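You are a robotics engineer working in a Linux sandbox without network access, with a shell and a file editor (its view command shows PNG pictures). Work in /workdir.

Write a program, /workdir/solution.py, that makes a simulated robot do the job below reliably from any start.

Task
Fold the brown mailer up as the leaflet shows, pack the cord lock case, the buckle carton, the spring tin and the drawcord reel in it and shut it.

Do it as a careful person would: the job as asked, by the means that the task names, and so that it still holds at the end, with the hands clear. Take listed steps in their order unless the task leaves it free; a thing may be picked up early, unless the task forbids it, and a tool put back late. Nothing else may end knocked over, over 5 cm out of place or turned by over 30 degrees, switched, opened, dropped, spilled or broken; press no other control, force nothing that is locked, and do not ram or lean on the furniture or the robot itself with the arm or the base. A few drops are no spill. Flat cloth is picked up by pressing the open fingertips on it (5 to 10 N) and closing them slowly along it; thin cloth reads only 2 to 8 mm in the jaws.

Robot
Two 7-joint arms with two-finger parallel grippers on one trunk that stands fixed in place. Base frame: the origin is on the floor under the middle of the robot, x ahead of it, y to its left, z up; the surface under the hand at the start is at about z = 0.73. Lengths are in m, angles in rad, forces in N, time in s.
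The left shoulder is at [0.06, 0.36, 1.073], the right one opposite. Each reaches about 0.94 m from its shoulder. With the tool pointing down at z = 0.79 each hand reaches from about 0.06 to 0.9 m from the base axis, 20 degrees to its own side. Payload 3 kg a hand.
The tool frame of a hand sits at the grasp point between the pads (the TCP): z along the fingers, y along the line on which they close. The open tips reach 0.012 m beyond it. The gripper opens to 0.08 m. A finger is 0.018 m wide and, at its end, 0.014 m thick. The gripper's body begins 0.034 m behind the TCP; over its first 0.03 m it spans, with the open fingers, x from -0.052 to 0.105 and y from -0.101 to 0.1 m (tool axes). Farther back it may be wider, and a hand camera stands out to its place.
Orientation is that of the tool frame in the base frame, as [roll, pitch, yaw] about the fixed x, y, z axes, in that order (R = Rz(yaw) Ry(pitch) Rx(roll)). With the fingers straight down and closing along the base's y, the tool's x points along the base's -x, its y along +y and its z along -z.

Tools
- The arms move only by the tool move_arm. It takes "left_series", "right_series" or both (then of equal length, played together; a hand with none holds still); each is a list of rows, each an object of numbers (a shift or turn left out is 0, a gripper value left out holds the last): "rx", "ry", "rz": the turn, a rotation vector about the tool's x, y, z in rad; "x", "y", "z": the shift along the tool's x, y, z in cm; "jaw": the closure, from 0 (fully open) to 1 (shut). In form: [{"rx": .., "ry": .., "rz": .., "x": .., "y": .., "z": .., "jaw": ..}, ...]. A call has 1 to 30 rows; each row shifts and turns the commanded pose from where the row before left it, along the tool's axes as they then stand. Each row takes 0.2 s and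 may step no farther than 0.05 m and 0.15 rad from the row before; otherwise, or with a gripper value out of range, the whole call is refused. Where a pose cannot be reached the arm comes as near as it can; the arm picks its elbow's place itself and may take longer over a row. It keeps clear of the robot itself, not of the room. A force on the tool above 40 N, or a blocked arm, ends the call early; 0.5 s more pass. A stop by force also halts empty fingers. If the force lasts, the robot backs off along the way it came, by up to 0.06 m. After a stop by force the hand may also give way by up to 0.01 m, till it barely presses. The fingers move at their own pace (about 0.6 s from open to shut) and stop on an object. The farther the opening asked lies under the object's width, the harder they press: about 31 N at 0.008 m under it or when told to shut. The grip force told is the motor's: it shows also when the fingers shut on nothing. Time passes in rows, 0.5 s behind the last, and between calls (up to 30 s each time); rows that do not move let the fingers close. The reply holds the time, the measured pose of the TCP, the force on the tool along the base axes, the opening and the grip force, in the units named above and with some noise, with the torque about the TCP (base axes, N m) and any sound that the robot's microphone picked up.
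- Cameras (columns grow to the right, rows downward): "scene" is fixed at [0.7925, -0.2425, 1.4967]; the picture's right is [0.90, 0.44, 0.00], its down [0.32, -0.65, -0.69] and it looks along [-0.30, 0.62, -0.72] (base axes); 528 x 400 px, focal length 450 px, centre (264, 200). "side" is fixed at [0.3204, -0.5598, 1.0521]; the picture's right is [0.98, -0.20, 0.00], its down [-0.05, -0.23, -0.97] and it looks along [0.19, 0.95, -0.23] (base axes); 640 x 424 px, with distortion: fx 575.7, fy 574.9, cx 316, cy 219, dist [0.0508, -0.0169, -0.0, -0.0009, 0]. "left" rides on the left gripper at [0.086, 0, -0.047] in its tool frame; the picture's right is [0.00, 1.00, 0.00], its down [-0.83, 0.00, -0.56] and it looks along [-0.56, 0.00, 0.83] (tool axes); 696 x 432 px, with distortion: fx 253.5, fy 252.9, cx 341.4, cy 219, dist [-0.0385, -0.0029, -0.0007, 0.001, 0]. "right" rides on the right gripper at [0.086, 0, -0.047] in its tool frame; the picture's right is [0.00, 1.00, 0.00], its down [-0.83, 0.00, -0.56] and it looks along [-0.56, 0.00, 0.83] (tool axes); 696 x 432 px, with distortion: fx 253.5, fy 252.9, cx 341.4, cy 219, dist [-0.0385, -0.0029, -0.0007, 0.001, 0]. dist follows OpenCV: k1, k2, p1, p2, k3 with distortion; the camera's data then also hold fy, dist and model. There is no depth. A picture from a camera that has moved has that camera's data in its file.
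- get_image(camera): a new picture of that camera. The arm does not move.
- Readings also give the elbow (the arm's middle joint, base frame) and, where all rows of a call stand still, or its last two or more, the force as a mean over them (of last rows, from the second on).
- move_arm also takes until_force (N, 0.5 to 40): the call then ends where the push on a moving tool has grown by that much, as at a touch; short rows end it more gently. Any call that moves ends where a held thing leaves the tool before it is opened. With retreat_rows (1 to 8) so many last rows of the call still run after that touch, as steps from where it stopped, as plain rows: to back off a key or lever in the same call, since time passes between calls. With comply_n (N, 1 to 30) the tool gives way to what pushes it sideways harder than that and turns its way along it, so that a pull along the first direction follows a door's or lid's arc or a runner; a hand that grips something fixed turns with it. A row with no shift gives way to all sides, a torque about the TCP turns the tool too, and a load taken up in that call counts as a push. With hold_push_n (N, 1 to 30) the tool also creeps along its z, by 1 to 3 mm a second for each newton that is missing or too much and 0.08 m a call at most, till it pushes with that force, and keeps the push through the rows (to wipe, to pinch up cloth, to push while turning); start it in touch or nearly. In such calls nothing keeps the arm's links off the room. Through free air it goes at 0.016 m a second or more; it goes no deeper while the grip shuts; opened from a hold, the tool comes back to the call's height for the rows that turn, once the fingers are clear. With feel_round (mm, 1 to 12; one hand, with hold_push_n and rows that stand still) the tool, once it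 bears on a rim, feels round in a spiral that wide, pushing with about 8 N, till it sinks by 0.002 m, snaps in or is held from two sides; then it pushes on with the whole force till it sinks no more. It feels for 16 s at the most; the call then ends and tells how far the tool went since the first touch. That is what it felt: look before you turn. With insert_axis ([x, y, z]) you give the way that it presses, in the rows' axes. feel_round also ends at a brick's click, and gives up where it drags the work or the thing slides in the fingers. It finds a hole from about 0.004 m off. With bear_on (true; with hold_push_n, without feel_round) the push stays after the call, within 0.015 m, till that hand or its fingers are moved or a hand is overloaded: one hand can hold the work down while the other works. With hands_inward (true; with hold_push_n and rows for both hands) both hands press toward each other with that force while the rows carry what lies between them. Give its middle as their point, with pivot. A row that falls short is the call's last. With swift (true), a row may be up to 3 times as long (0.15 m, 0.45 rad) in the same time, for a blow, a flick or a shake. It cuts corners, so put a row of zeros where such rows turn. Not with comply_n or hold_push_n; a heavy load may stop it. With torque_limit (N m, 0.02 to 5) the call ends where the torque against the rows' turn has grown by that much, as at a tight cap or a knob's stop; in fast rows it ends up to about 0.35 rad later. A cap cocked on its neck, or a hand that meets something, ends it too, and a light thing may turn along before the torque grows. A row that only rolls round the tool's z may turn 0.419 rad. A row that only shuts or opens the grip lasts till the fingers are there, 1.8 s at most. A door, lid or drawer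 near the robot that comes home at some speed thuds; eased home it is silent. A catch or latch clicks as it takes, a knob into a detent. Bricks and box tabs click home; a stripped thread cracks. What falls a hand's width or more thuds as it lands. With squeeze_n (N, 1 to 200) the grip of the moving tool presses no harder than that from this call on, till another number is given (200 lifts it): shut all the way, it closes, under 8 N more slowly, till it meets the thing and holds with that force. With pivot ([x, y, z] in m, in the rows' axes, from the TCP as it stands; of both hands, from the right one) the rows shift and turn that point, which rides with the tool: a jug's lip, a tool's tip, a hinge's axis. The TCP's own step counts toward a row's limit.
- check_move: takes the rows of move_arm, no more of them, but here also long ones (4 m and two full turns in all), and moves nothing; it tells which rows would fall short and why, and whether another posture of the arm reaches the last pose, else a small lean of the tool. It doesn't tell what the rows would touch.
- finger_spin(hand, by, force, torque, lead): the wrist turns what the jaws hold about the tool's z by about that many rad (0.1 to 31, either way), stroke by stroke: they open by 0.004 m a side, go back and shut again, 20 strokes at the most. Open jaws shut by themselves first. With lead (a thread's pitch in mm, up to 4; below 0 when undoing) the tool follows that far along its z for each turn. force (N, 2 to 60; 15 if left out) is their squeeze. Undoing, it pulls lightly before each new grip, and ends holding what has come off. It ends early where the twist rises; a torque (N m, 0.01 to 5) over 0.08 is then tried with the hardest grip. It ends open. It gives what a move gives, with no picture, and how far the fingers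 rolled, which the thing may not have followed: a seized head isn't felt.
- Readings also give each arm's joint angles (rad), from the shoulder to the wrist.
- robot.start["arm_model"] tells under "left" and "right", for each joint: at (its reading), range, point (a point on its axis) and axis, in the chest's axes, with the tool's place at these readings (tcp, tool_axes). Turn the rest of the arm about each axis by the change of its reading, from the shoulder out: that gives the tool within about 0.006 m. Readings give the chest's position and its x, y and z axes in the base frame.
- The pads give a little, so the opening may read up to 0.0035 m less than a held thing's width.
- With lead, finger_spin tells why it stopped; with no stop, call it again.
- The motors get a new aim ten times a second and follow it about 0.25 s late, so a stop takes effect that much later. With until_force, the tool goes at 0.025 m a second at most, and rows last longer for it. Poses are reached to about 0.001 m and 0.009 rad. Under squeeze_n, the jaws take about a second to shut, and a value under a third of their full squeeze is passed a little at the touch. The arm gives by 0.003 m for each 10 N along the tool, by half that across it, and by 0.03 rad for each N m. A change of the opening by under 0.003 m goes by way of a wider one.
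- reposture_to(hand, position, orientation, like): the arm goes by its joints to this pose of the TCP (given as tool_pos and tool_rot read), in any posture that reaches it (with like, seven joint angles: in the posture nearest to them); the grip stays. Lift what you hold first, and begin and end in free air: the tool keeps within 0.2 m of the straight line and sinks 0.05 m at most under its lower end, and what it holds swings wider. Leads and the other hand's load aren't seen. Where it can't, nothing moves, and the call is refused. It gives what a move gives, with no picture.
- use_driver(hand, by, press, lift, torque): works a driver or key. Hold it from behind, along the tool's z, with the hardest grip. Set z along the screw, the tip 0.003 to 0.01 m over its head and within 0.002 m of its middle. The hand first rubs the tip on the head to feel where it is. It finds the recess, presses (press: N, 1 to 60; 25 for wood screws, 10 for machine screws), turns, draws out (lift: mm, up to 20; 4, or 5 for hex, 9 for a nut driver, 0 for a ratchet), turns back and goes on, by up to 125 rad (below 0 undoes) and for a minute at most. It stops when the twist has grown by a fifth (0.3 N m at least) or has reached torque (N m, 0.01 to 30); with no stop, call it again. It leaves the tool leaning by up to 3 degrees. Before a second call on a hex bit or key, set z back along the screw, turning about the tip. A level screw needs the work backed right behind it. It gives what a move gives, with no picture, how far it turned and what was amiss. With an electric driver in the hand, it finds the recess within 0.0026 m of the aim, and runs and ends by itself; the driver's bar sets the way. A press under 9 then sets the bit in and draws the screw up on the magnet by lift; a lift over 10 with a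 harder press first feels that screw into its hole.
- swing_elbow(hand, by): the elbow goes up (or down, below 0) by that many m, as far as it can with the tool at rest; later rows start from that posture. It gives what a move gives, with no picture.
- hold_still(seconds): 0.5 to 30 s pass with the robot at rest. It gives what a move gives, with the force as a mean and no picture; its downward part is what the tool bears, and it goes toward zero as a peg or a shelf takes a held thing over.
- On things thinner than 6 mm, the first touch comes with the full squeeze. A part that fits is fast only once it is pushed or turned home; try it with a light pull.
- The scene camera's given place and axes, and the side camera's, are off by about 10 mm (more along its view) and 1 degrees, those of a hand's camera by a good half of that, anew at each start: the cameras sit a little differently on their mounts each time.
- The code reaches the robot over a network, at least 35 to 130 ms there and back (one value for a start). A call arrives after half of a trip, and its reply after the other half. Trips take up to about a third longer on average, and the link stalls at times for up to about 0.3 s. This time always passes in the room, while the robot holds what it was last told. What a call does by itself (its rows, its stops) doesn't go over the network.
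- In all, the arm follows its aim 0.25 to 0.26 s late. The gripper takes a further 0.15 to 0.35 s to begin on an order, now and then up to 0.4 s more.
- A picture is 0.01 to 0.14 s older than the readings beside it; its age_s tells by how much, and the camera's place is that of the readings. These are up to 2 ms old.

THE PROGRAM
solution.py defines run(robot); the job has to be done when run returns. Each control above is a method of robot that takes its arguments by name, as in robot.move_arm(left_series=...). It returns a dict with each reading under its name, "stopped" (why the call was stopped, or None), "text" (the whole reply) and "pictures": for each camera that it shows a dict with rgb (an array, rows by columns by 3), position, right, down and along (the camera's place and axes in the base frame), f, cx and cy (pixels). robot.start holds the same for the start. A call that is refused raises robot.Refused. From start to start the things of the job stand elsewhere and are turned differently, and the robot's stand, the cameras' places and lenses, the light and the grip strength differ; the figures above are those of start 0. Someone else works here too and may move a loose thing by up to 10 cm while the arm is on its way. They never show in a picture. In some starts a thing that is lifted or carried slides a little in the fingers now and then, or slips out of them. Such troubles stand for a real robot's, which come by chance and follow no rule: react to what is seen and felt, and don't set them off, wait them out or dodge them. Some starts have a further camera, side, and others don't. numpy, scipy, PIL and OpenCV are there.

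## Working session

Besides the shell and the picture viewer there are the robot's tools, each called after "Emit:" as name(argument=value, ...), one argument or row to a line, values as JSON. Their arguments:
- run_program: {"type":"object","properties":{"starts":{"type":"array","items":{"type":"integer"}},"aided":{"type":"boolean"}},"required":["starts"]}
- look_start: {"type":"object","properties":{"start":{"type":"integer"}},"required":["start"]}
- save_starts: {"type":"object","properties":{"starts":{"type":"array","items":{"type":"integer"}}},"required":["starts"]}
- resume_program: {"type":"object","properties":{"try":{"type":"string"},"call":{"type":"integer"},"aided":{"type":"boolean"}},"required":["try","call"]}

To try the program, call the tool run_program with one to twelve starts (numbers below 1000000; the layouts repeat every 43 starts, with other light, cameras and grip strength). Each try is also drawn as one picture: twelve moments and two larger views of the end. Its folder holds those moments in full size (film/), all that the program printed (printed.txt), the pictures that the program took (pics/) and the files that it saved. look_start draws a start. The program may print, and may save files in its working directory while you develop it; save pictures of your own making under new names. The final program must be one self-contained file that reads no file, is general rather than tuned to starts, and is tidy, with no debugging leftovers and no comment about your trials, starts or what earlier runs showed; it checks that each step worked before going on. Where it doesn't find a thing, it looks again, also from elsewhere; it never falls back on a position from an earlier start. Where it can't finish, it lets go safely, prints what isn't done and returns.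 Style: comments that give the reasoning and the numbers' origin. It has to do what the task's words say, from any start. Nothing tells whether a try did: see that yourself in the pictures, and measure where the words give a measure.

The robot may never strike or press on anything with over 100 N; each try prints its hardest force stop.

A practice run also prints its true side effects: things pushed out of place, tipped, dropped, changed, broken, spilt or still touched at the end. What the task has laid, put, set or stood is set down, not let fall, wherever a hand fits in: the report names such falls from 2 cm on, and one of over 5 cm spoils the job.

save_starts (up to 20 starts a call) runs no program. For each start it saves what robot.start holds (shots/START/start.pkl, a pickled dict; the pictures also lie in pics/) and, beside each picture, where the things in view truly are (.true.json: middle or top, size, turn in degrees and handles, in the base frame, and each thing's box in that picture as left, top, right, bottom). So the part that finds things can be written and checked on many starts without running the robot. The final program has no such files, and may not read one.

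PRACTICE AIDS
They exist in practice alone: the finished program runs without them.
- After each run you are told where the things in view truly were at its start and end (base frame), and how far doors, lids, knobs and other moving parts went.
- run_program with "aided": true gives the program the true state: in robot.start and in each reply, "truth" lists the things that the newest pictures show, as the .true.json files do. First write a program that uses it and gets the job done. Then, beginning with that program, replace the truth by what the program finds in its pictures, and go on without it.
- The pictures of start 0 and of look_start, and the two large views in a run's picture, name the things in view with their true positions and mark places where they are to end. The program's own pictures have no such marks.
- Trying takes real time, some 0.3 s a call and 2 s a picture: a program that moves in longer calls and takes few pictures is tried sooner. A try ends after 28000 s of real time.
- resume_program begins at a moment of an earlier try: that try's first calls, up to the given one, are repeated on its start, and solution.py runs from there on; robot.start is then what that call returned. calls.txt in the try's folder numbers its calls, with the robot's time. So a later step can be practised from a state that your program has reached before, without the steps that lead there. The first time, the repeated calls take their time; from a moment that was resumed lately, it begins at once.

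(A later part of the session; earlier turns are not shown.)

```bash
cd /workdir; cat > /tmp/geo.py <<'E'
import json,glob,pickle,numpy as np,collections
acc=collections.defaultdict(lambda: collections.defaultdict(list))
for s in range(43):
    th={}
    for f in glob.glob(f'shots/{s}/pics/*.true.json'):
        for t in json.load(open(f))['things']: th[t['name']]=t
    m=th['brown mailer']; a=np.radians(m['yaw']); R=np.array([[np.cos(a),-np.sin(a),0],[np.sin(a),np.cos(a),0],[0,0,1]]); c=np.array(m['centre'])
    for n,t in th.items():
        if n.startswith('brown mailer '):
            for k in ['centre','pivot','top']:
                if k in t: acc[n][k].append(R.T@(np.array(t[k])-c)*1000)
            if 'handles' in t: acc[n]['handle'].append(R.T@(np.array(t['handles'][0])-c)*1000)
            if 'axis' in t: acc[n]['axis'].append(R.T@np.array(t['axis']))
            if 'shut_open' in t: acc[n]['so'].append(t['shut_open'])
    if 'mailer leaflet' in th: print(s,th['mailer leaflet'])
np.set_printoptions(precision=1,suppress=True)
for n in sorted(acc):
    print(n,{k:(np.mean(v,0),len(v)) for k,v in acc[n].items()})
E
python3 /tmp/geo.py
python3 -c "
import cv2
i=cv2.imread('/workdir/shots/3/pics/000_side.png');print(i.shape)
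import numpy as np
ims=[cv2.resize(cv2.imread(f'/workdir/shots/{s}/pics/000_side.png'),(640,424)) for s in range(1,7)]
cv2.imwrite('/tmp/m.png',np.vstack([np.hstack(ims[i*2:i*2+2]) for i in range(3)]))
ims=[cv2.imread(f'/workdir/shots/{s}/pics/000_right.png') for s in range(0,6)]
cv2.imwrite('/tmp/m2.png',np.vstack([np.hstack(ims[i*2:i*2+2]) for i in range(3)]))
"
```

```text
24 {'name': 'mailer leaflet', 'centre': [0.833, 0.069, 0.863], 'size': [0.42, 0.193, 0.265], 'yaw': -92.0, 'tilt': 0, 'foot_top_z': [0.73, 0.995], 'box': [10, 293, 300, 507]}
27 {'name': 'mailer leaflet', 'centre': [0.788, 0.134, 0.863], 'size': [0.42, 0.193, 0.265], 'yaw': -80.0, 'tilt': 0, 'foot_top_z': [0.73, 0.995], 'box': [86, 265, 317, 451]}
42 {'name': 'mailer leaflet', 'centre': [0.854, 0.11, 0.863], 'size': [0.42, 0.193, 0.265], 'yaw': -90.0, 'tilt': 0, 'foot_top_z': [0.73, 0.995], 'box': [70, 299, 298, 469]}
brown mailer back wall {'centre': (array([ 0.1, 84.7,  0. ]), 42), 'pivot': (array([-0. , 55.5,  0. ]), 42), 'axis': (array([ 1., -0.,  0.]), 42), 'so': (array([90.,  0.]), 42)}
brown mailer front wall {'centre': (array([  0. , -84.2,   0. ]), 26), 'pivot': (array([ -0. , -55.6,   0. ]), 26), 'axis': (array([-1., -0.,  0.]), 26), 'so': (array([90.,  0.]), 26)}
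brown mailer inside {'top': (array([0.1, 4. , 2. ]), 43)}
brown mailer left back ear {'centre': (array([-114.1,   83.4,    0. ]), 18), 'pivot': (array([-89.9,  85.3,   0. ]), 18), 'handle': (array([-133.4,   79.4,    0. ]), 18), 'axis': (array([0., 1., 0.]), 18), 'so': (array([90.,  0.]), 18)}
brown mailer left front ear {'centre': (array([-114.2,  -83.3,    0. ]), 17), 'pivot': (array([-89.9, -85.3,   0. ]), 17), 'handle': (array([-133.3,  -79.3,    0. ]), 17), 'axis': (array([0., 1., 0.]), 17), 'so': (array([90.,  0.]), 17)}
brown mailer left inner wall {'centre': (array([-186.5,   -0.5,    0. ]), 15), 'pivot': (array([-158.1,   -0.3,    0. ]), 15), 'handle': (array([-207.3,   -0.4,    0. ]), 15), 'axis': (array([-0.,  1.,  0.]), 15), 'so': (array([90.,  0.]), 15)}
brown mailer left lid wing {'centre': (array([-103. ,  168.3,    0. ]), 16), 'pivot': (array([-81.9, 165.7,   0. ]), 16), 'handle': (array([-122.7,  179.7,    0. ]), 16), 'axis': (array([0., 1., 0.]), 16), 'so': (array([90.,  0.]), 16)}
brown mailer left outer wall {'centre': (array([-122.6,    0.1,    0. ]), 20), 'pivot': (array([-93.4,   0. ,   0. ]), 20), 'axis': (array([0., 1., 0.]), 20), 'so': (array([90.,  0.]), 20)}
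brown mailer left wall top {'centre': (array([-154.7,   -0.1,    0. ]), 17), 'pivot': (array([-151.3,   -0.1,    0. ]), 17), 'axis': (array([-0.,  1.,  0.]), 17), 'so': (array([90.,  0.]), 17)}
brown mailer lid {'centre': (array([  0.2, 167.3,   0. ]), 32), 'pivot': (array([  0.1, 113.5,   0. ]), 32), 'axis': (array([ 1., -0.,  0.]), 32), 'so': (array([90.,  0.]), 32)}
brown mailer right back ear {'centre': (array([114.4,  83. ,   0. ]), 38), 'pivot': (array([90. , 85.1,  0. ]), 38), 'handle': (array([133.5,  79. ,   0. ]), 38), 'axis': (array([-0., -1.,  0.]), 38), 'so': (array([90.,  0.]), 38)}
brown mailer right front ear {'centre': (array([114.4, -83.3,   0. ]), 28), 'pivot': (array([ 89.9, -85.3,   0. ]), 28), 'handle': (array([133.4, -79.4,   0. ]), 28), 'axis': (array([ 0., -1.,  0.]), 28), 'so': (array([90.,  0.]), 28)}
brown mailer right inner wall {'centre': (array([186.7,  -0.1,   0. ]), 30), 'pivot': (array([158.2,  -0.2,   0. ]), 30), 'handle': (array([207.5,  -0.1,   0. ]), 30), 'axis': (array([ 0., -1.,  0.]), 30), 'so': (array([90.,  0.]), 30)}
brown mailer right lid wing {'centre': (array([103.5, 168. ,   0. ]), 32), 'pivot': (array([ 82.1, 165.7,   0. ]), 32), 'handle': (array([123.2, 179.5,   0. ]), 32), 'axis': (array([-0., -1.,  0.]), 32), 'so': (array([90.,  0.]), 32)}
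brown mailer right outer wall {'centre': (array([122.6,  -0.2,   0. ]), 36), 'pivot': (array([93.4, -0.2,  0. ]), 36), 'axis': (array([-0., -1.,  0.]), 36), 'so': (array([90.,  0.]), 36)}
brown mailer right wall top {'centre': (array([154.9,  -0.1,   0. ]), 32), 'pivot': (array([151.4,  -0.3,   0. ]), 32), 'axis': (array([-0., -1.,  0.]), 32), 'so': (array([90.,  0.]), 32)}
brown mailer tuck flap {'centre': (array([ -0.1, 246.7,   0. ]), 18), 'pivot': (array([ -0. , 221.1,   0. ]), 18), 'handle': (array([  0. , 264.2,   0. ]), 18), 'axis': (array([ 1., -0.,  0.]), 18), 'so': (array([90.,  0.]), 18)}
(424, 640, 3)
```

View /tmp/m.png

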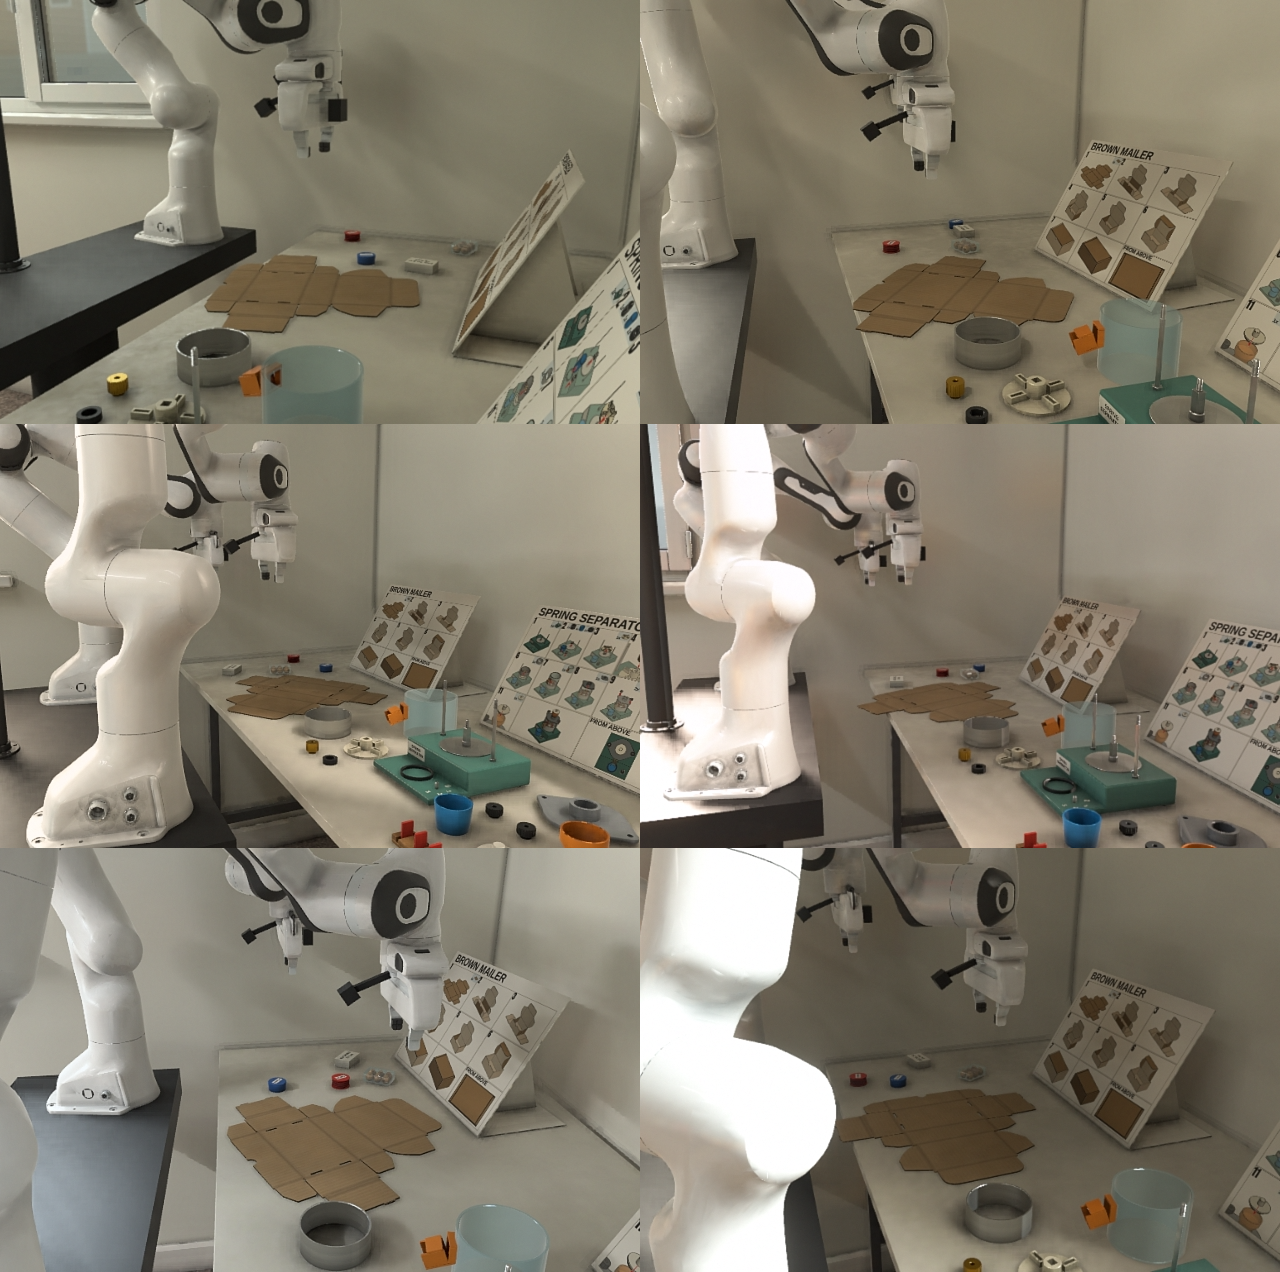

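View /tmp/m2.png

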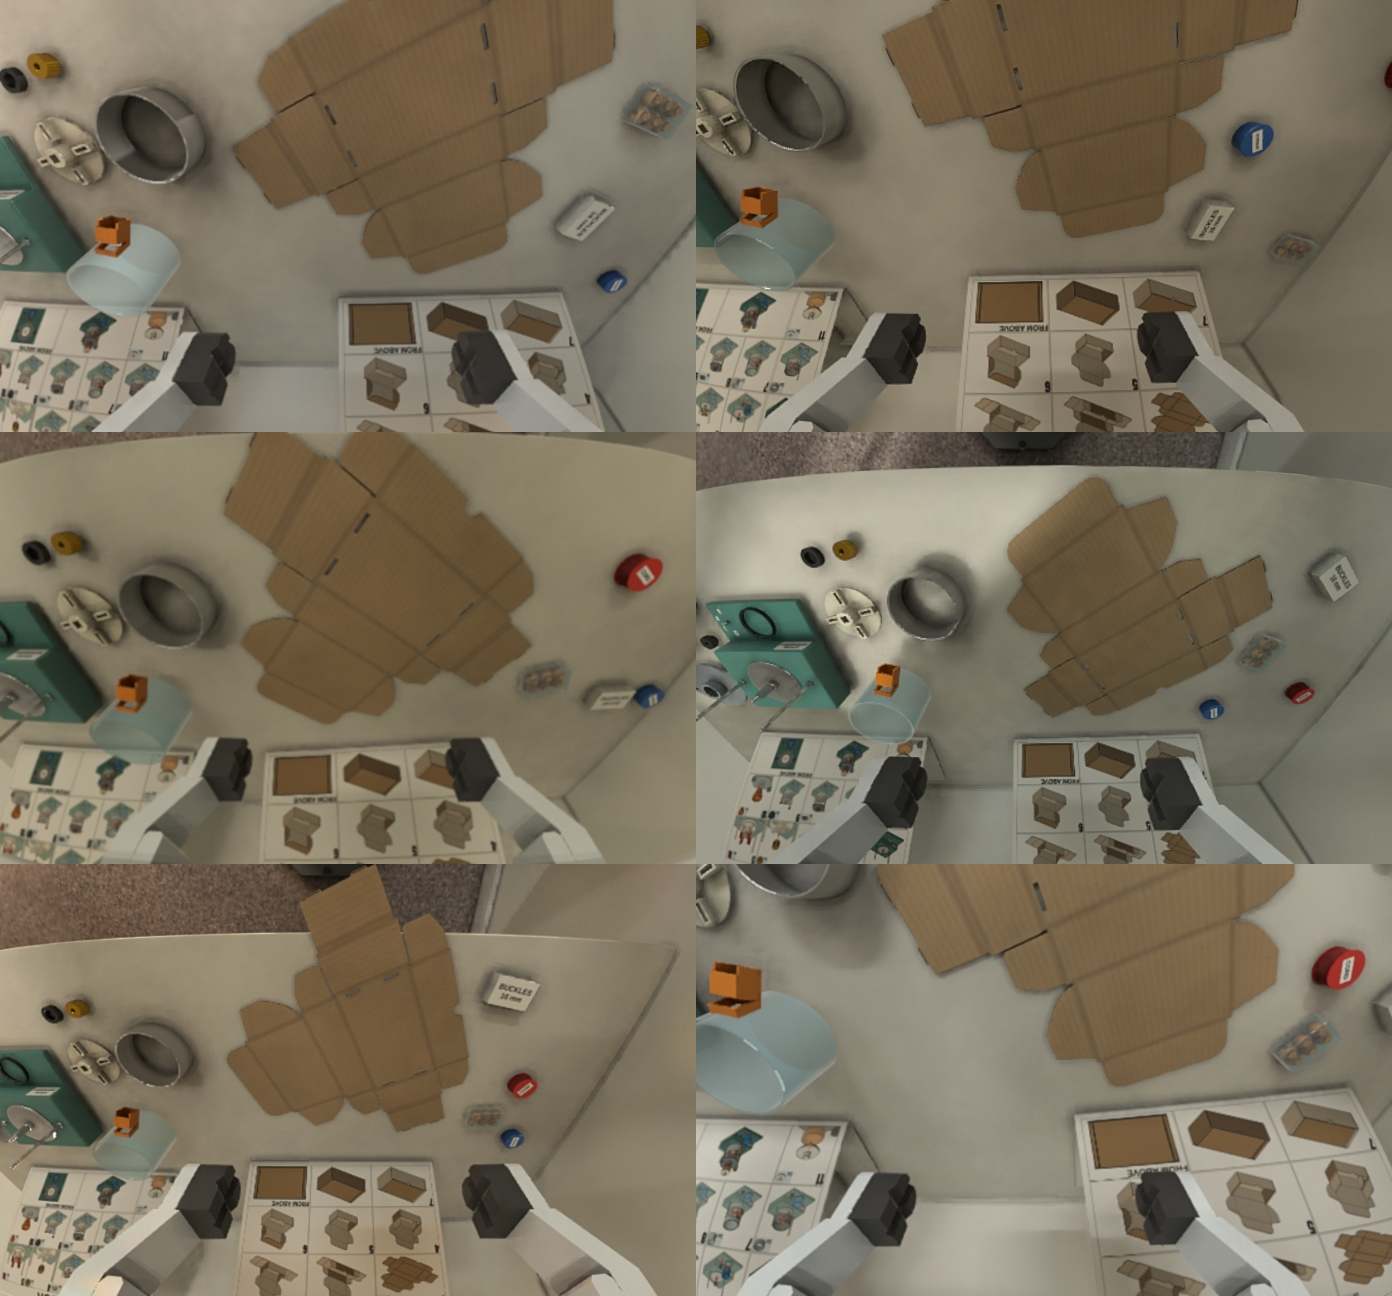

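```bash
mkdir -p /workdir/dev && cd /workdir/dev && cat > lib0.py <<'E'
import numpy as np, cv2, pickle, json
from scipy.spatial.transform import Rotation as Rot

def unit(v):
    v=np.asarray(v,float); return v/np.linalg.norm(v)
def frame(z,y):
    z=unit(z); y=np.asarray(y,float); y=unit(y-z*(y@z)); return np.column_stack([np.cross(y,z),y,z])
def rot(axis,deg):
    return Rot.from_rotvec(unit(axis)*np.radians(deg)).as_matrix()
DOWN=frame([0,0,-1],[0,1,0])

class Bot:
    def __init__(s,robot):
        s.r=robot; s.last=robot.start; s.n=0
    def pose(s,h):
        return np.array(s.last[h+'_tool_pos']),Rot.from_euler('xyz',s.last[h+'_tool_rot']).as_matrix()
    def rows(s,start,way,step=0.04,turn=0.14):
        out=[]; p,R=start
        for (q,Q,*j) in way:
            q=np.asarray(q,float); rv=Rot.from_matrix(R.T@Q).as_rotvec()
            n=max(1,int(np.ceil(np.linalg.norm(q-p)/step)),int(np.ceil(np.linalg.norm(rv)/turn)))
            d=(q-p)/n
            for i in range(n):
                t=R.T@d*100
                row=dict(x=t[0],y=t[1],z=t[2],rx=rv[0]/n,ry=rv[1]/n,rz=rv[2]/n)
                if j and j[0] is not None: row['jaw']=j[0]
                out.append({k:float(v) for k,v in row.items()})
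                R=R@Rot.from_rotvec(rv/n).as_matrix()
            p=q
        return out
    def go(s,h,way,step=0.04,turn=0.14,**kw):
        rows=s.rows(s.pose(h),way,step,turn)
        for i in range(0,len(rows),30):
            s.last=s.r.move_arm(**{h+'_series':rows[i:i+30]},**kw)
            if s.last['stopped']: print('STOP',s.last['stopped']); break
        p,R=s.pose(h)
        print(h,'err mm',np.round((p-way[-1][0])*1000,1),'deg',round(np.degrees(Rot.from_matrix(R.T@way[-1][1]).magnitude()),1),'F',s.last[h+'_ft_force'],'w',s.last[h+'_width'],'t',s.last['clock'])
        return s.last
    def pic(s,c):
        r=s.r.get_image(camera=c)
        return r['pictures'][c]
E
cat > e1.py <<'E'
def run(robot):
    b=Bot(robot)
    CAM=np.array([0.086,0,-0.047]); 
    def campose(pos,along,right):
        # tool frame whose camera looks along 'along'
        C=frame(along,right)  # z along, y right
        T=frame([-0.563,0,0.8265],[0,1,0])
        R=C@T.T
        return np.array(pos)-R@CAM,R
    r=b.go('right',[campose([0.50,0.16,1.1],[0,0,-1],[0,1,0])])
    print(r['text']); print(r.keys(), r['pictures'].keys())
    b.pic('right')
    b.go('right',[campose([0.45,0.13,0.93],[0,0,-1],[0,1,0])])
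    b.pic('right')
    b.go('right',[campose([0.58,0.2,0.93],[0,0,-1],[0,1,0])])
    b.pic('right')
    b.go('right',[campose([0.50,0.02,0.9],[0,0,-1],[0,1,0])])
    b.pic('right')
    b.go('right',[campose([0.66,0.2,1.06],[0.7,0,-0.7],[0,1,0])])
    b.pic('right');b.pic('scene');b.pic('side')
    b.go('right',[campose([0.72,0.2,1.05],[0.7,0,-0.7],[0,1,0])])
    b.pic('right')
    b.go('right',[campose([0.68,0.2,0.97],[0.7,0,-0.7],[0,1,0])])
    b.pic('right')
E
cat lib0.py e1.py > ../solution.py
```

```text
(no output)
```

Emit:
run_program(
  starts=[0],
  aided=true,
)

```text
start 0: the program ran to its end; ended at 11 s after 16 calls; force stops 0; side effects: none; picture: runs/004_start0/film.png
truly, at the start (base frame, m): brown mailer middle [0.448, 0.131, 0.731], turned -64.0 degrees; cord lock case middle [0.448, 0.426, 0.741], turned 75.0 degrees; brown mailer inside top [0.451, 0.133, 0.733], turned -64.0 degrees; buckle carton middle [0.6, 0.409, 0.74], turned -19.0 degrees; spring tin middle [0.742, 0.546, 0.74], turned 11.0 degrees; drawcord reel middle [0.36, 0.527, 0.74], turned 147.0 degrees; brown mailer right outer wall middle [0.501, 0.021, 0.731], turned to -0.0 degrees (shut 90.0, open 0.0); brown mailer right wall top middle [0.515, -0.008, 0.731], turned to 0.0 degrees (shut 90.0, open 0.0); brown mailer right front ear middle [0.422, -0.008, 0.731], turned to -0.0 degrees (shut 90.0, open 0.0); brown mailer right back ear middle [0.572, 0.065, 0.731], turned to 0.0 degrees (shut 90.0, open 0.0); brown mailer right inner wall middle [0.529, -0.037, 0.731], turned to 0.0 degrees (shut 90.0, open 0.0); brown mailer front wall middle [0.372, 0.095, 0.731], turned to 0.0 degrees (shut 90.0, open 0.0); brown mailer back wall middle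 [0.524, 0.168, 0.731], turned to -0.0 degrees (shut 90.0, open 0.0); brown mailer right lid wing middle [0.644, 0.112, 0.731], turned to 0.0 degrees (shut 90.0, open 0.0); brown mailer lid middle [0.598, 0.204, 0.731], turned to -0.0 degrees (shut 90.0, open 0.0); liner ring middle [0.475, -0.165, 0.75], turned -90.0 degrees
truly, at the end (base frame, m): brown mailer middle [0.448, 0.131, 0.731], turned -64.0 degrees; cord lock case middle [0.448, 0.426, 0.741], turned 75.0 degrees; brown mailer inside top [0.451, 0.133, 0.733], turned -64.0 degrees; buckle carton middle [0.6, 0.409, 0.74], turned -19.0 degrees; spring tin middle [0.742, 0.546, 0.74], turned 11.0 degrees; drawcord reel middle [0.36, 0.527, 0.74], turned 147.0 degrees; brown mailer right lid wing middle [0.644, 0.112, 0.731], turned to 0.0 degrees (shut 90.0, open 0.0); brown mailer lid middle [0.598, 0.204, 0.731], turned to -0.0 degrees (shut 90.0, open 0.0); brown mailer tuck flap middle [0.67, 0.239, 0.731], turned to -0.0 degrees (shut 90.0, open 0.0); brown mailer right back ear middle [0.572, 0.065, 0.731], turned to 0.0 degrees (shut 90.0, open 0.0); mailer leaflet middle [0.871, 0.256, 0.863], turned -89.0 degrees; brown mailer back wall middle [0.524, 0.168, 0.731], turned to -0.0 degrees (shut 90.0, open 0.0); brown mailer left lid wing middle [0.554, 0.298, 0.731], turned to 0.0 degrees (shut 90.0, open 0.0); brown mailer right outer wall middle [0.501, 0.021, 0.731], turned to -0.0 degrees (shut 90.0, open 0.0); brown mailer right wall top middle [0.515, -0.008, 0.731], turned to 0.0 degrees (shut 90.0, open 0.0); brown mailer right inner wall middle [0.529, -0.037, 0.731], turned to 0.0 degrees (shut 90.0, open 0.0)
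truly, parts that move: brown mailer right outer wall turns from 90 (shut) to 0 (open) degrees: -0 at the start, -0 to -0 on the way, -0 at the end; brown mailer right wall top turns from 90 (shut) to 0 (open) degrees: 0 at the start, 0 to 0 on the way, 0 at the end; brown mailer right front ear turns from 90 (shut) to 0 (open) degrees: -0 at the start, -0 to -0 on the way, -0 at the end; brown mailer right back ear turns from 90 (shut) to 0 (open) degrees: 0 at the start, 0 to 0 on the way, 0 at the end; brown mailer right inner wall turns from 90 (shut) to 0 (open) degrees: 0 at the start, 0 to 0 on the way, 0 at the end; brown mailer front wall turns from 90 (shut) to 0 (open) degrees: 0 at the start, 0 to 0 on the way, 0 at the end; brown mailer back wall turns from 90 (shut) to 0 (open) degrees: -0 at the start, -0 to -0 on the way, -0 at the end; brown mailer right lid wing turns from 90 (shut) to 0 (open) degrees: 0 at the start, 0 to 0 on the way, 0 at the end
right err mm [-3.1 -6.4 -1.7] deg 1.5 F [-0.4, 0.2, -0.4] w 0.08 t 1.9
clock: 1.9
left_tool_pos: [0.393, 0.5449, 1.0615]
left_tool_rot: [-3.142, 0.0, -3.142]
left_ft_force: [-0.4, -0.4, 0.4]
left_ft_torque: [0.01, 0.0, 0.0]
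left_width: 0.0798
left_finger_force: 0.1
left_joint angles: [-0.508, -0.506, 0.002, 2.601, 0.0, 1.047, -0.508]
left_elbow: [-0.0097, 0.3219, 1.3901]
right_tool_pos: [0.5415, 0.1536, 1.011]
right_tool_rot: [3.14, -0.571, -3.142]
right_ft_force: [-0.4, 0.2, -0.4]
right_ft_torque: [-0.01, -0.02, 0.02]
right_width: 0.08
right_finger_force: 0.1
right_joint angles: [0.641, 1.08, 0.18, 0.532, 0.241, 1.951, 0.803]
right_elbow: [0.3048, -0.1574, 1.1496]
right hand out of reach, approached as far as the arm can: row 5 (row 5: the arm is stretched; short by 0.007 m and 0.035 rad)
right joints allow a turn about the tool's z of: [1.222, -4.538]
chest position: [0.0, -0.0002, 1.073]
chest axes: [[1.0, 0.0, -0.0001], [0.0, 1.0, 0.0], [0.0001, 0.0, 1.0]]
dict_keys(['stopped', 'text', 'clock', 'left_tool_pos', 'left_tool_rot', 'left_ft_force', 'left_ft_torque', 'left_width', 'left_finger_force', 'left_joint angles', 'left_elbow', 'right_tool_pos', 'right_tool_rot', 'right_ft_force', 'right_ft_torque', 'right_width', 'right_finger_force', 'right_joint angles', 'right_elbow', 'right hand out of reach, approached as far as the arm can', "right joints allow a turn about the tool's z of", 'chest position', 'chest axes', 'truth', 'pictures']) dict_keys([])
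right err mm [0.8 0.8 1.2] deg 0.5 F [0.3, -0.4, -0.2] w 0.08 t 3.7
right err mm [-74.7 -41.2  -0.2] deg 0.3 F [-0.4, -0.5, 0.4] w 0.08 t 5.1
right err mm [-3.3  0.3 -0.4] deg 0.3 F [0.2, 0.2, 0.3] w 0.08 t 6.9
right err mm [-83.1 -69.1 -84.5] deg 17.2 F [0.1, -0.3, 0.6] w 0.08 t 8.9
right err mm [-141.8  -68.8  -73. ] deg 16.9 F [-0.1, -0.2, -0.2] w 0.08 t 9.9
right err mm [-100.1  -68.     5.6] deg 16.4 F [0.8, -0.3, 0.1] w 0.08 t 10.8
```

```bash
cd /workdir; ls -R runs/004_start0 | head -50; cat runs/004_start0/calls.txt | head -20
```

```text
runs/004_start0:
calls.txt
film
film.png
pics
printed.txt
solution.py

runs/004_start0/film:
00_0s.png
01_0s.png
02_5s.png
03_5s.png
04_5s.png
05_5s.png
06_9s.png
07_9s.png
08_9s.png
09_9s.png
10_11s.png
11_11s.png

runs/004_start0/pics:
000_left.json
000_left.png
000_right.json
000_right.png
000_scene.json
000_scene.png
000_side.json
000_side.png
002_right.json
002_right.png
004_right.json
004_right.png
007_right.json
007_right.png
009_right.json
009_right.png
011_right.json
011_right.png
012_scene.json
012_scene.png
013_side.json
013_side.png
015_right.json
015_right.png
017_right.json
017_right.png
1 1.9 s move_arm
2 2.0 s get_image
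3 3.7 s move_arm
4 3.8 s get_image
5 5.1 s move_arm
6 5.2 s get_image
7 6.9 s move_arm
8 6.9 s get_image
9 8.9 s move_arm
10 9.0 s get_image
11 9.1 s get_image
12 9.1 s get_image
13 9.9 s move_arm
14 10.0 s get_image
15 10.8 s move_arm
16 10.8 s get_image
```

View /workdir/runs/004_start0/film.png

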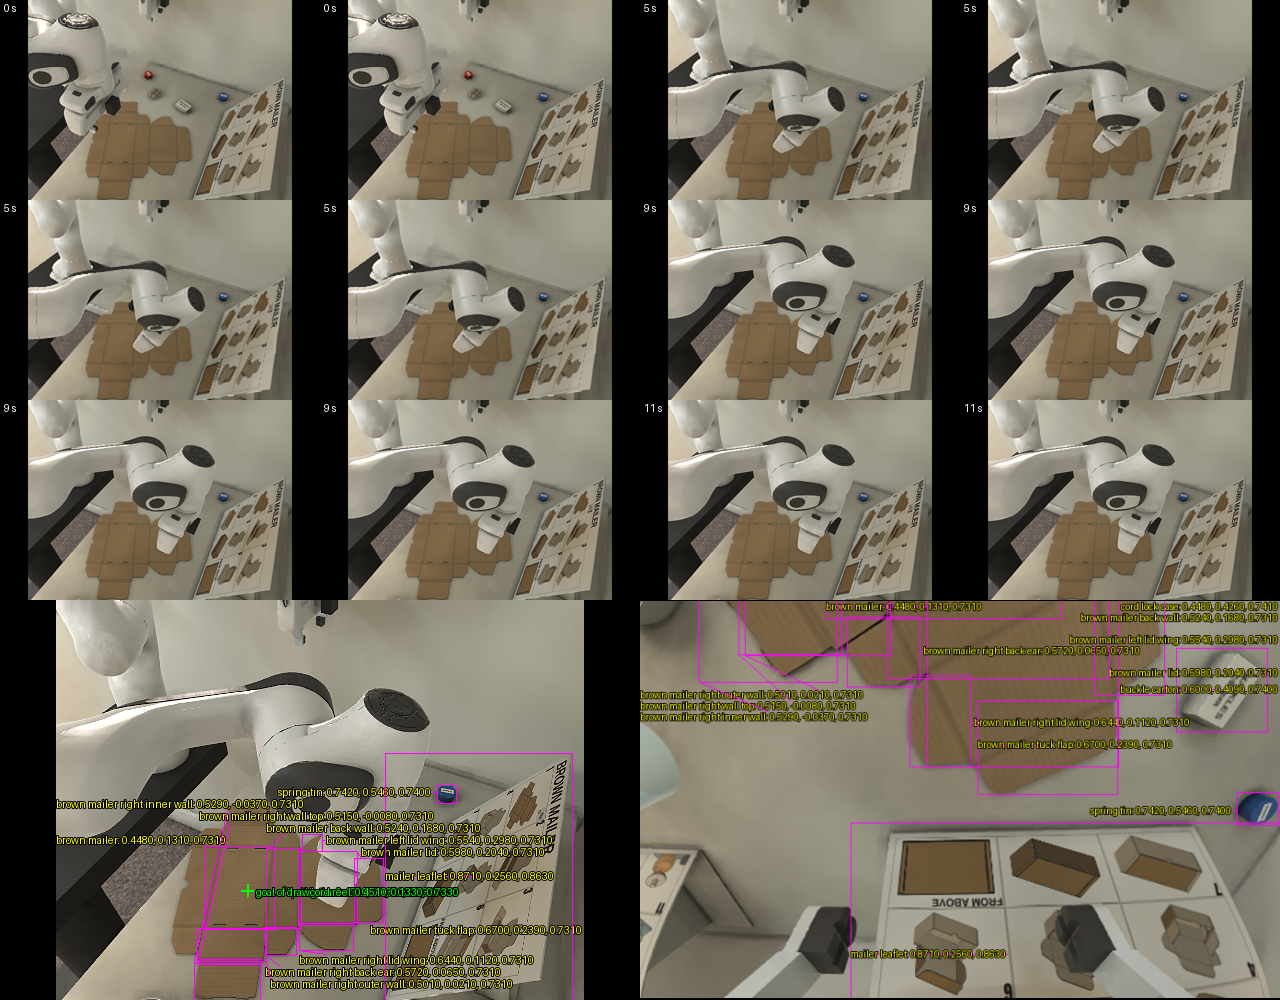

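```bash
cd /workdir/dev && cat > e1.py <<'E'
def run(robot):
    b=Bot(robot)
    CAM=np.array([0.086,0,-0.047]); 
    def campose(pos,along,right):
        C=frame(along,right)  # z along, y right
        T=frame([-0.563,0,0.8265],[0,1,0])
        R=C@T.T
        return np.array(pos)-R@CAM,R
    b.go('right',[([0.35,-0.25,1.05],DOWN)])
    n=np.array([-0.81,0,0.59]); up=np.array([0.59,0,0.81]); c=np.array([0.871,0.256,0.863])
    for u,v in [(0.12,0.12),(0.12,0),(0.12,-0.11),(0.03,-0.11),(0.03,0),(0.03,0.12),(-0.05,0.1),(-0.05,0)]:
        b.go('left',[campose(c+n*0.135+up*u+np.array([0,v,0]),-n,[0,1,0])])
        b.pic('left')
    b.go('left',[campose([0.52,0.16,1.05],[0,0,-1],[0,1,0])])
    b.pic('left');b.pic('side')
    b.go('left',[campose([0.42,0.10,0.9],[0,0,-1],[0,1,0])])
    b.pic('left')
    b.go('left',[campose([0.62,0.2,0.9],[0,0,-1],[0,1,0])])
    b.pic('left')
    b.go('left',[campose([0.5,-0.02,0.87],[0,0,-1],[0,1,0])])
    b.pic('left')
E
cat lib0.py e1.py > ../solution.py
```

```text
(no output)
```

Emit:
run_program(
  starts=[0],
)

```text
start 0: the program ran to its end; ended at 24 s after 26 calls; force stops 0; side effects: none; picture: runs/005_start0/film.png
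truly, at the start (base frame, m): brown mailer middle [0.448, 0.131, 0.731], turned -64.0 degrees; cord lock case middle [0.448, 0.426, 0.741], turned 75.0 degrees; brown mailer inside top [0.451, 0.133, 0.733], turned -64.0 degrees; buckle carton middle [0.6, 0.409, 0.74], turned -19.0 degrees; spring tin middle [0.742, 0.546, 0.74], turned 11.0 degrees; drawcord reel middle [0.36, 0.527, 0.74], turned 147.0 degrees; brown mailer right outer wall middle [0.501, 0.021, 0.731], turned to -0.0 degrees (shut 90.0, open 0.0); brown mailer right wall top middle [0.515, -0.008, 0.731], turned to 0.0 degrees (shut 90.0, open 0.0); brown mailer right front ear middle [0.422, -0.008, 0.731], turned to -0.0 degrees (shut 90.0, open 0.0); brown mailer right back ear middle [0.572, 0.065, 0.731], turned to 0.0 degrees (shut 90.0, open 0.0); brown mailer right inner wall middle [0.529, -0.037, 0.731], turned to 0.0 degrees (shut 90.0, open 0.0); brown mailer front wall middle [0.372, 0.095, 0.731], turned to 0.0 degrees (shut 90.0, open 0.0); brown mailer back wall middle [0.524, 0.168, 0.731], turned to -0.0 degrees (shut 90.0, open 0.0); brown mailer right lid wing middle [0.644, 0.112, 0.731], turned to 0.0 degrees (shut 90.0, open 0.0); brown mailer lid middle [0.598, 0.204, 0.731], turned to -0.0 degrees (shut 90.0, open 0.0); liner ring middle [0.475, -0.165, 0.75], turned -90.0 degrees
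truly, at the end (base frame, m): brown mailer middle [0.448, 0.131, 0.731], turned -64.0 degrees; cord lock case middle [0.448, 0.426, 0.741], turned 75.0 degrees; brown mailer inside top [0.451, 0.133, 0.733], turned -64.0 degrees; buckle carton middle [0.6, 0.409, 0.74], turned -19.0 degrees; spring tin middle [0.742, 0.546, 0.74], turned 11.0 degrees; drawcord reel middle [0.36, 0.527, 0.74], turned 147.0 degrees; brown mailer right inner wall middle [0.529, -0.037, 0.731], turned to 0.0 degrees (shut 90.0, open 0.0); brown mailer right wall top middle [0.515, -0.008, 0.731], turned to 0.0 degrees (shut 90.0, open 0.0); brown mailer right outer wall middle [0.501, 0.021, 0.731], turned to -0.0 degrees (shut 90.0, open 0.0); brown mailer right back ear middle [0.572, 0.065, 0.731], turned to 0.0 degrees (shut 90.0, open 0.0); brown mailer right front ear middle [0.422, -0.008, 0.731], turned to -0.0 degrees (shut 90.0, open 0.0); liner ring middle [0.475, -0.165, 0.75], turned -90.0 degrees; brown mailer right lid wing middle [0.644, 0.112, 0.731], turned to 0.0 degrees (shut 90.0, open 0.0); brown mailer back wall middle [0.524, 0.168, 0.731], turned to -0.0 degrees (shut 90.0, open 0.0); brown mailer front wall middle [0.372, 0.095, 0.731], turned to 0.0 degrees (shut 90.0, open 0.0); brown mailer lid middle [0.598, 0.204, 0.731], turned to -0.0 degrees (shut 90.0, open 0.0)
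truly, parts that move: brown mailer right outer wall turns from 90 (shut) to 0 (open) degrees: -0 at the start, -0 to -0 on the way, -0 at the end; brown mailer right wall top turns from 90 (shut) to 0 (open) degrees: 0 at the start, 0 to 0 on the way, 0 at the end; brown mailer right front ear turns from 90 (shut) to 0 (open) degrees: -0 at the start, -0 to -0 on the way, -0 at the end; brown mailer right back ear turns from 90 (shut) to 0 (open) degrees: 0 at the start, 0 to 0 on the way, 0 at the end; brown mailer right inner wall turns from 90 (shut) to 0 (open) degrees: 0 at the start, 0 to 0 on the way, 0 at the end; brown mailer front wall turns from 90 (shut) to 0 (open) degrees: 0 at the start, 0 to 0 on the way, 0 at the end; brown mailer back wall turns from 90 (shut) to 0 (open) degrees: -0 at the start, -0 to -0 on the way, -0 at the end; brown mailer right lid wing turns from 90 (shut) to 0 (open) degrees: 0 at the start, 0 to 0 on the way, 0 at the end
right err mm [ 0.1 -0.7 -0.1] deg 0.2 F [-0.4, 0.5, -0.1] w 0.08 t 2.4
left err mm [-8.2  0.  -0.1] deg 0.3 F [0.2, 0.9, 1.1] w 0.0798 t 6.2
left err mm [ -7.4 100.2  -0.7] deg 0.2 F [-0.4, 0.6, 0.8] w 0.0798 t 7.5
left err mm [ -8.6 164.9  -0.8] deg 0.2 F [-0.1, -0.4, 1.1] w 0.0798 t 9.1
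left err mm [-2.5  0.3 -0. ] deg 0.2 F [-0.8, -0.1, 0.0] w 0.0798 t 11.1
left err mm [ 2.8 -2.4 -0.2] deg 0.4 F [-0.7, -0.5, 0.4] w 0.0798 t 12.3
left err mm [-2.6  0.2  1.3] deg 0.6 F [0.5, 0.4, -0.6] w 0.0798 t 13.9
left err mm [2.1 1.4 0.1] deg 0.1 F [-0.4, -0.4, 0.2] w 0.0798 t 15.2
left err mm [-1.8  1.4  0.2] deg 0.1 F [-0.4, 0.3, -0.2] w 0.0798 t 16.4
left err mm [-0.3 -0.6 -1.8] deg 0.6 F [-0.3, 0.0, 0.4] w 0.0798 t 18.7
left err mm [-1.7 -0.3  2.2] deg 0.6 F [0.2, 0.3, 0.3] w 0.0798 t 20.4
left err mm [ 2.   2.7 -0.5] deg 0.3 F [-0.1, 0.1, 0.3] w 0.0798 t 22.3
left err mm [-3.4 -2.3 -0.7] deg 0.2 F [0.5, -0.4, 0.3] w 0.0798 t 24.3
```

```bash
cd /workdir; ls runs/005_start0/pics/*.png; cat > dev/mont.py <<'E'
import sys,cv2,numpy as np
# usage: mont.py out cols scale rot files...
out,cols,scale,rt=sys.argv[1],int(sys.argv[2]),float(sys.argv[3]),int(sys.argv[4]); fs=sys.argv[5:]
ims=[]
for f in fs:
    i=cv2.imread(f)
    if rt and ('left' in f or 'right' in f): i=i[::-1,::-1].copy()
    i=cv2.resize(i,None,fx=scale,fy=scale,interpolation=cv2.INTER_CUBIC if scale>1 else cv2.INTER_AREA)
    cv2.putText(i,f.split('/')[-1][:-4],(3,14),0,0.5,(0,255,255),1)
    ims.append(i)
H=max(i.shape[0] for i in ims);W=max(i.shape[1] for i in ims)
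rows=(len(ims)+cols-1)//cols
M=np.zeros((rows*H,cols*W,3),np.uint8)
for k,i in enumerate(ims): M[k//cols*H:k//cols*H+i.shape[0],k%cols*W:k%cols*W+i.shape[1]]=i
cv2.imwrite(out,M)
E
python3 dev/mont.py /tmp/m.png 2 1.1 1 $(ls runs/005_start0/pics/*left.png | sed -n 2,9p)
```

```text
runs/005_start0/pics/000_left.png
runs/005_start0/pics/000_right.png
runs/005_start0/pics/000_scene.png
runs/005_start0/pics/000_side.png
runs/005_start0/pics/004_left.png
runs/005_start0/pics/006_left.png
runs/005_start0/pics/008_left.png
runs/005_start0/pics/010_left.png
runs/005_start0/pics/013_left.png
runs/005_start0/pics/015_left.png
runs/005_start0/pics/017_left.png
runs/005_start0/pics/019_left.png
runs/005_start0/pics/022_left.png
runs/005_start0/pics/023_side.png
runs/005_start0/pics/025_left.png
runs/005_start0/pics/027_left.png
runs/005_start0/pics/030_left.png
```

View /tmp/m.png

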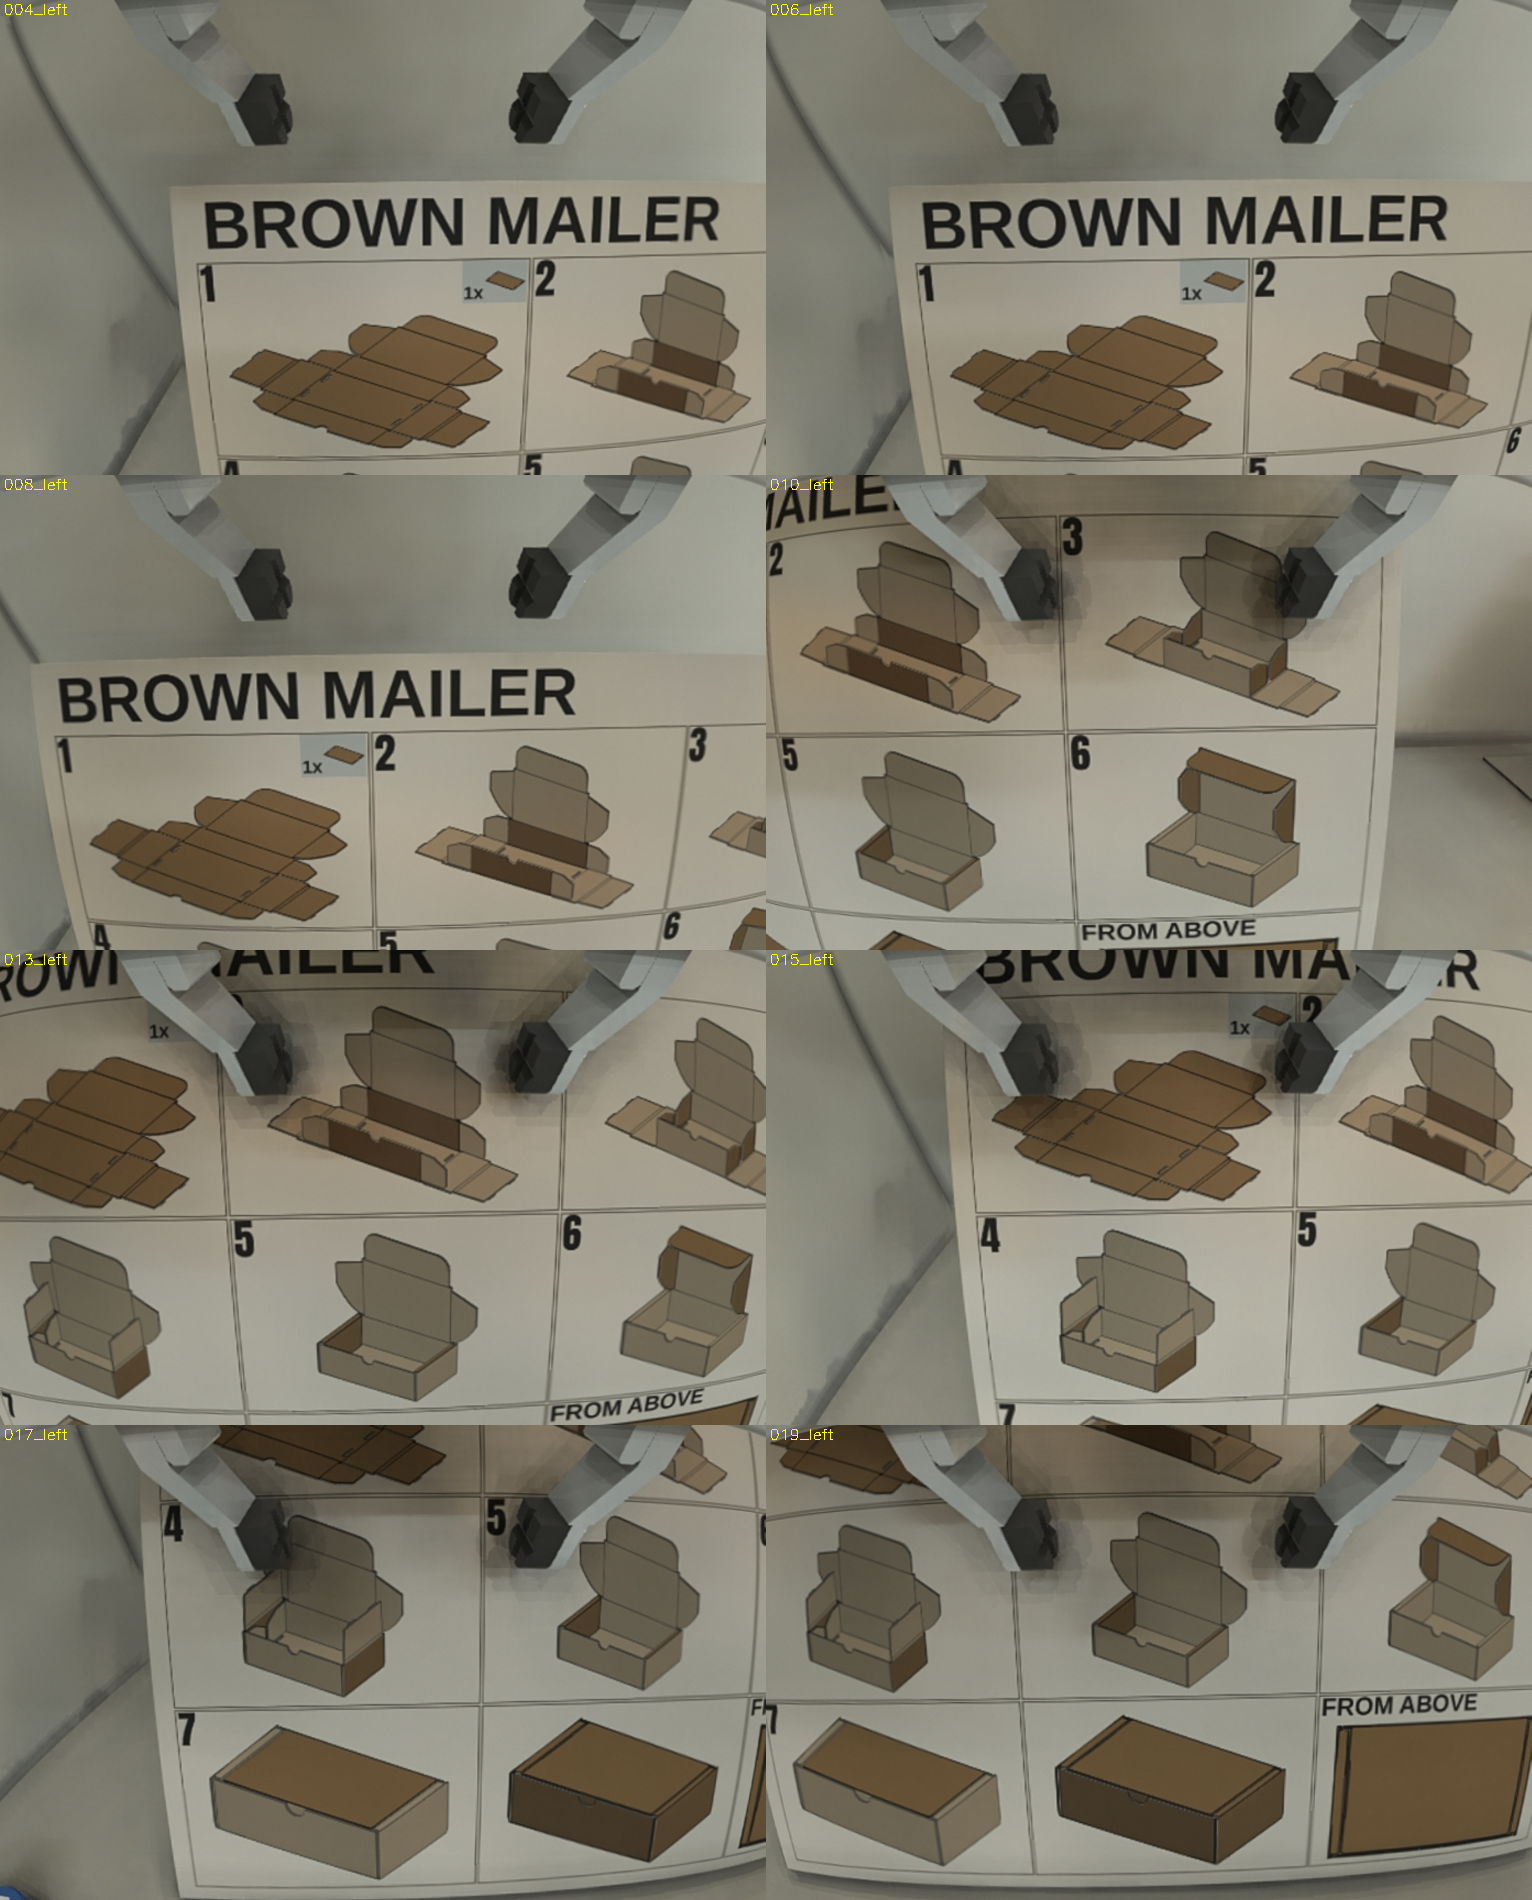

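```bash
cd /workdir; cat > dev/rect.py <<'E'
import json,cv2,numpy as np
def load(f):
    c=json.load(open(f[:-4]+'.json')); c['rgb']=cv2.imread(f)[:,:,::-1].copy(); return c
def project(c,P):
    d=np.asarray(P,float)-np.array(c['position'])
    z=d@np.array(c['along']); x=d@np.array(c['right'])/z; y=d@np.array(c['down'])/z
    if 'dist' in c:
        k1,k2,p1,p2,k3=c['dist']; r2=x*x+y*y; g=1+k1*r2+k2*r2*r2+k3*r2**3
        x,y=x*g+2*p1*x*y+p2*(r2+2*x*x), y*g+p1*(r2+2*y*y)+2*p2*x*y
    return np.stack([c['f']*x+c['cx'],c.get('fy',c['f'])*y+c['cy']],-1)
def rect(c,centre,yaw,xr,yr,z,ppm):
    a=np.radians(yaw); xs=np.arange(xr[0],xr[1],1/ppm); ys=np.arange(yr[1],yr[0],-1/ppm)
    X,Y=np.meshgrid(xs/1000,ys/1000)
    P=np.stack([centre[0]+X*np.cos(a)-Y*np.sin(a),centre[1]+X*np.sin(a)+Y*np.cos(a),np.full_like(X,z)],-1)
    uv=project(c,P).astype(np.float32)
    im=cv2.remap(c['rgb'][:,:,::-1],uv[...,0],uv[...,1],cv2.INTER_CUBIC)
    return im
def grid(im,xr,yr,ppm,step=20):
    o=im.copy()
    for x in range(int(np.ceil(xr[0]/step))*step,xr[1],step):
        u=int((x-xr[0])*ppm); cv2.line(o,(u,0),(u,o.shape[0]),(255,255,0),1); cv2.putText(im,str(x),(u+2,12),0,0.4,(0,255,255),1)
    for y in range(int(np.ceil(yr[0]/step))*step,yr[1],step):
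        v=int((yr[1]-y)*ppm); cv2.line(o,(0,v),(o.shape[1],v),(255,255,0),1); cv2.putText(im,str(y),(2,v-2),0,0.4,(0,255,255),1)
    return cv2.addWeighted(im,0.85,o,0.15,0)
E
cd dev; python3 -c "
from rect import *
c=load('../runs/005_start0/pics/022_left.png')
xr=(-240,240);yr=(-140,300)
cv2.imwrite('/tmp/m.png',grid(rect(c,[0.448,0.131],-64,xr,yr,0.733,2.5),xr,yr,2.5))
c=load('../runs/005_start0/pics/030_left.png')
xr=(40,240);yr=(-130,130)
a=grid(rect(c,[0.448,0.131],-64,xr,yr,0.733,4),xr,yr,4)
c=load('../runs/005_start0/pics/027_left.png')
xr=(-40,160);yr=(40,300)
b=grid(rect(c,[0.448,0.131],-64,xr,yr,0.733,4),xr,yr,4)
cv2.imwrite('/tmp/m2.png',np.hstack([a,b]))
"
```

```text
(no output)
```

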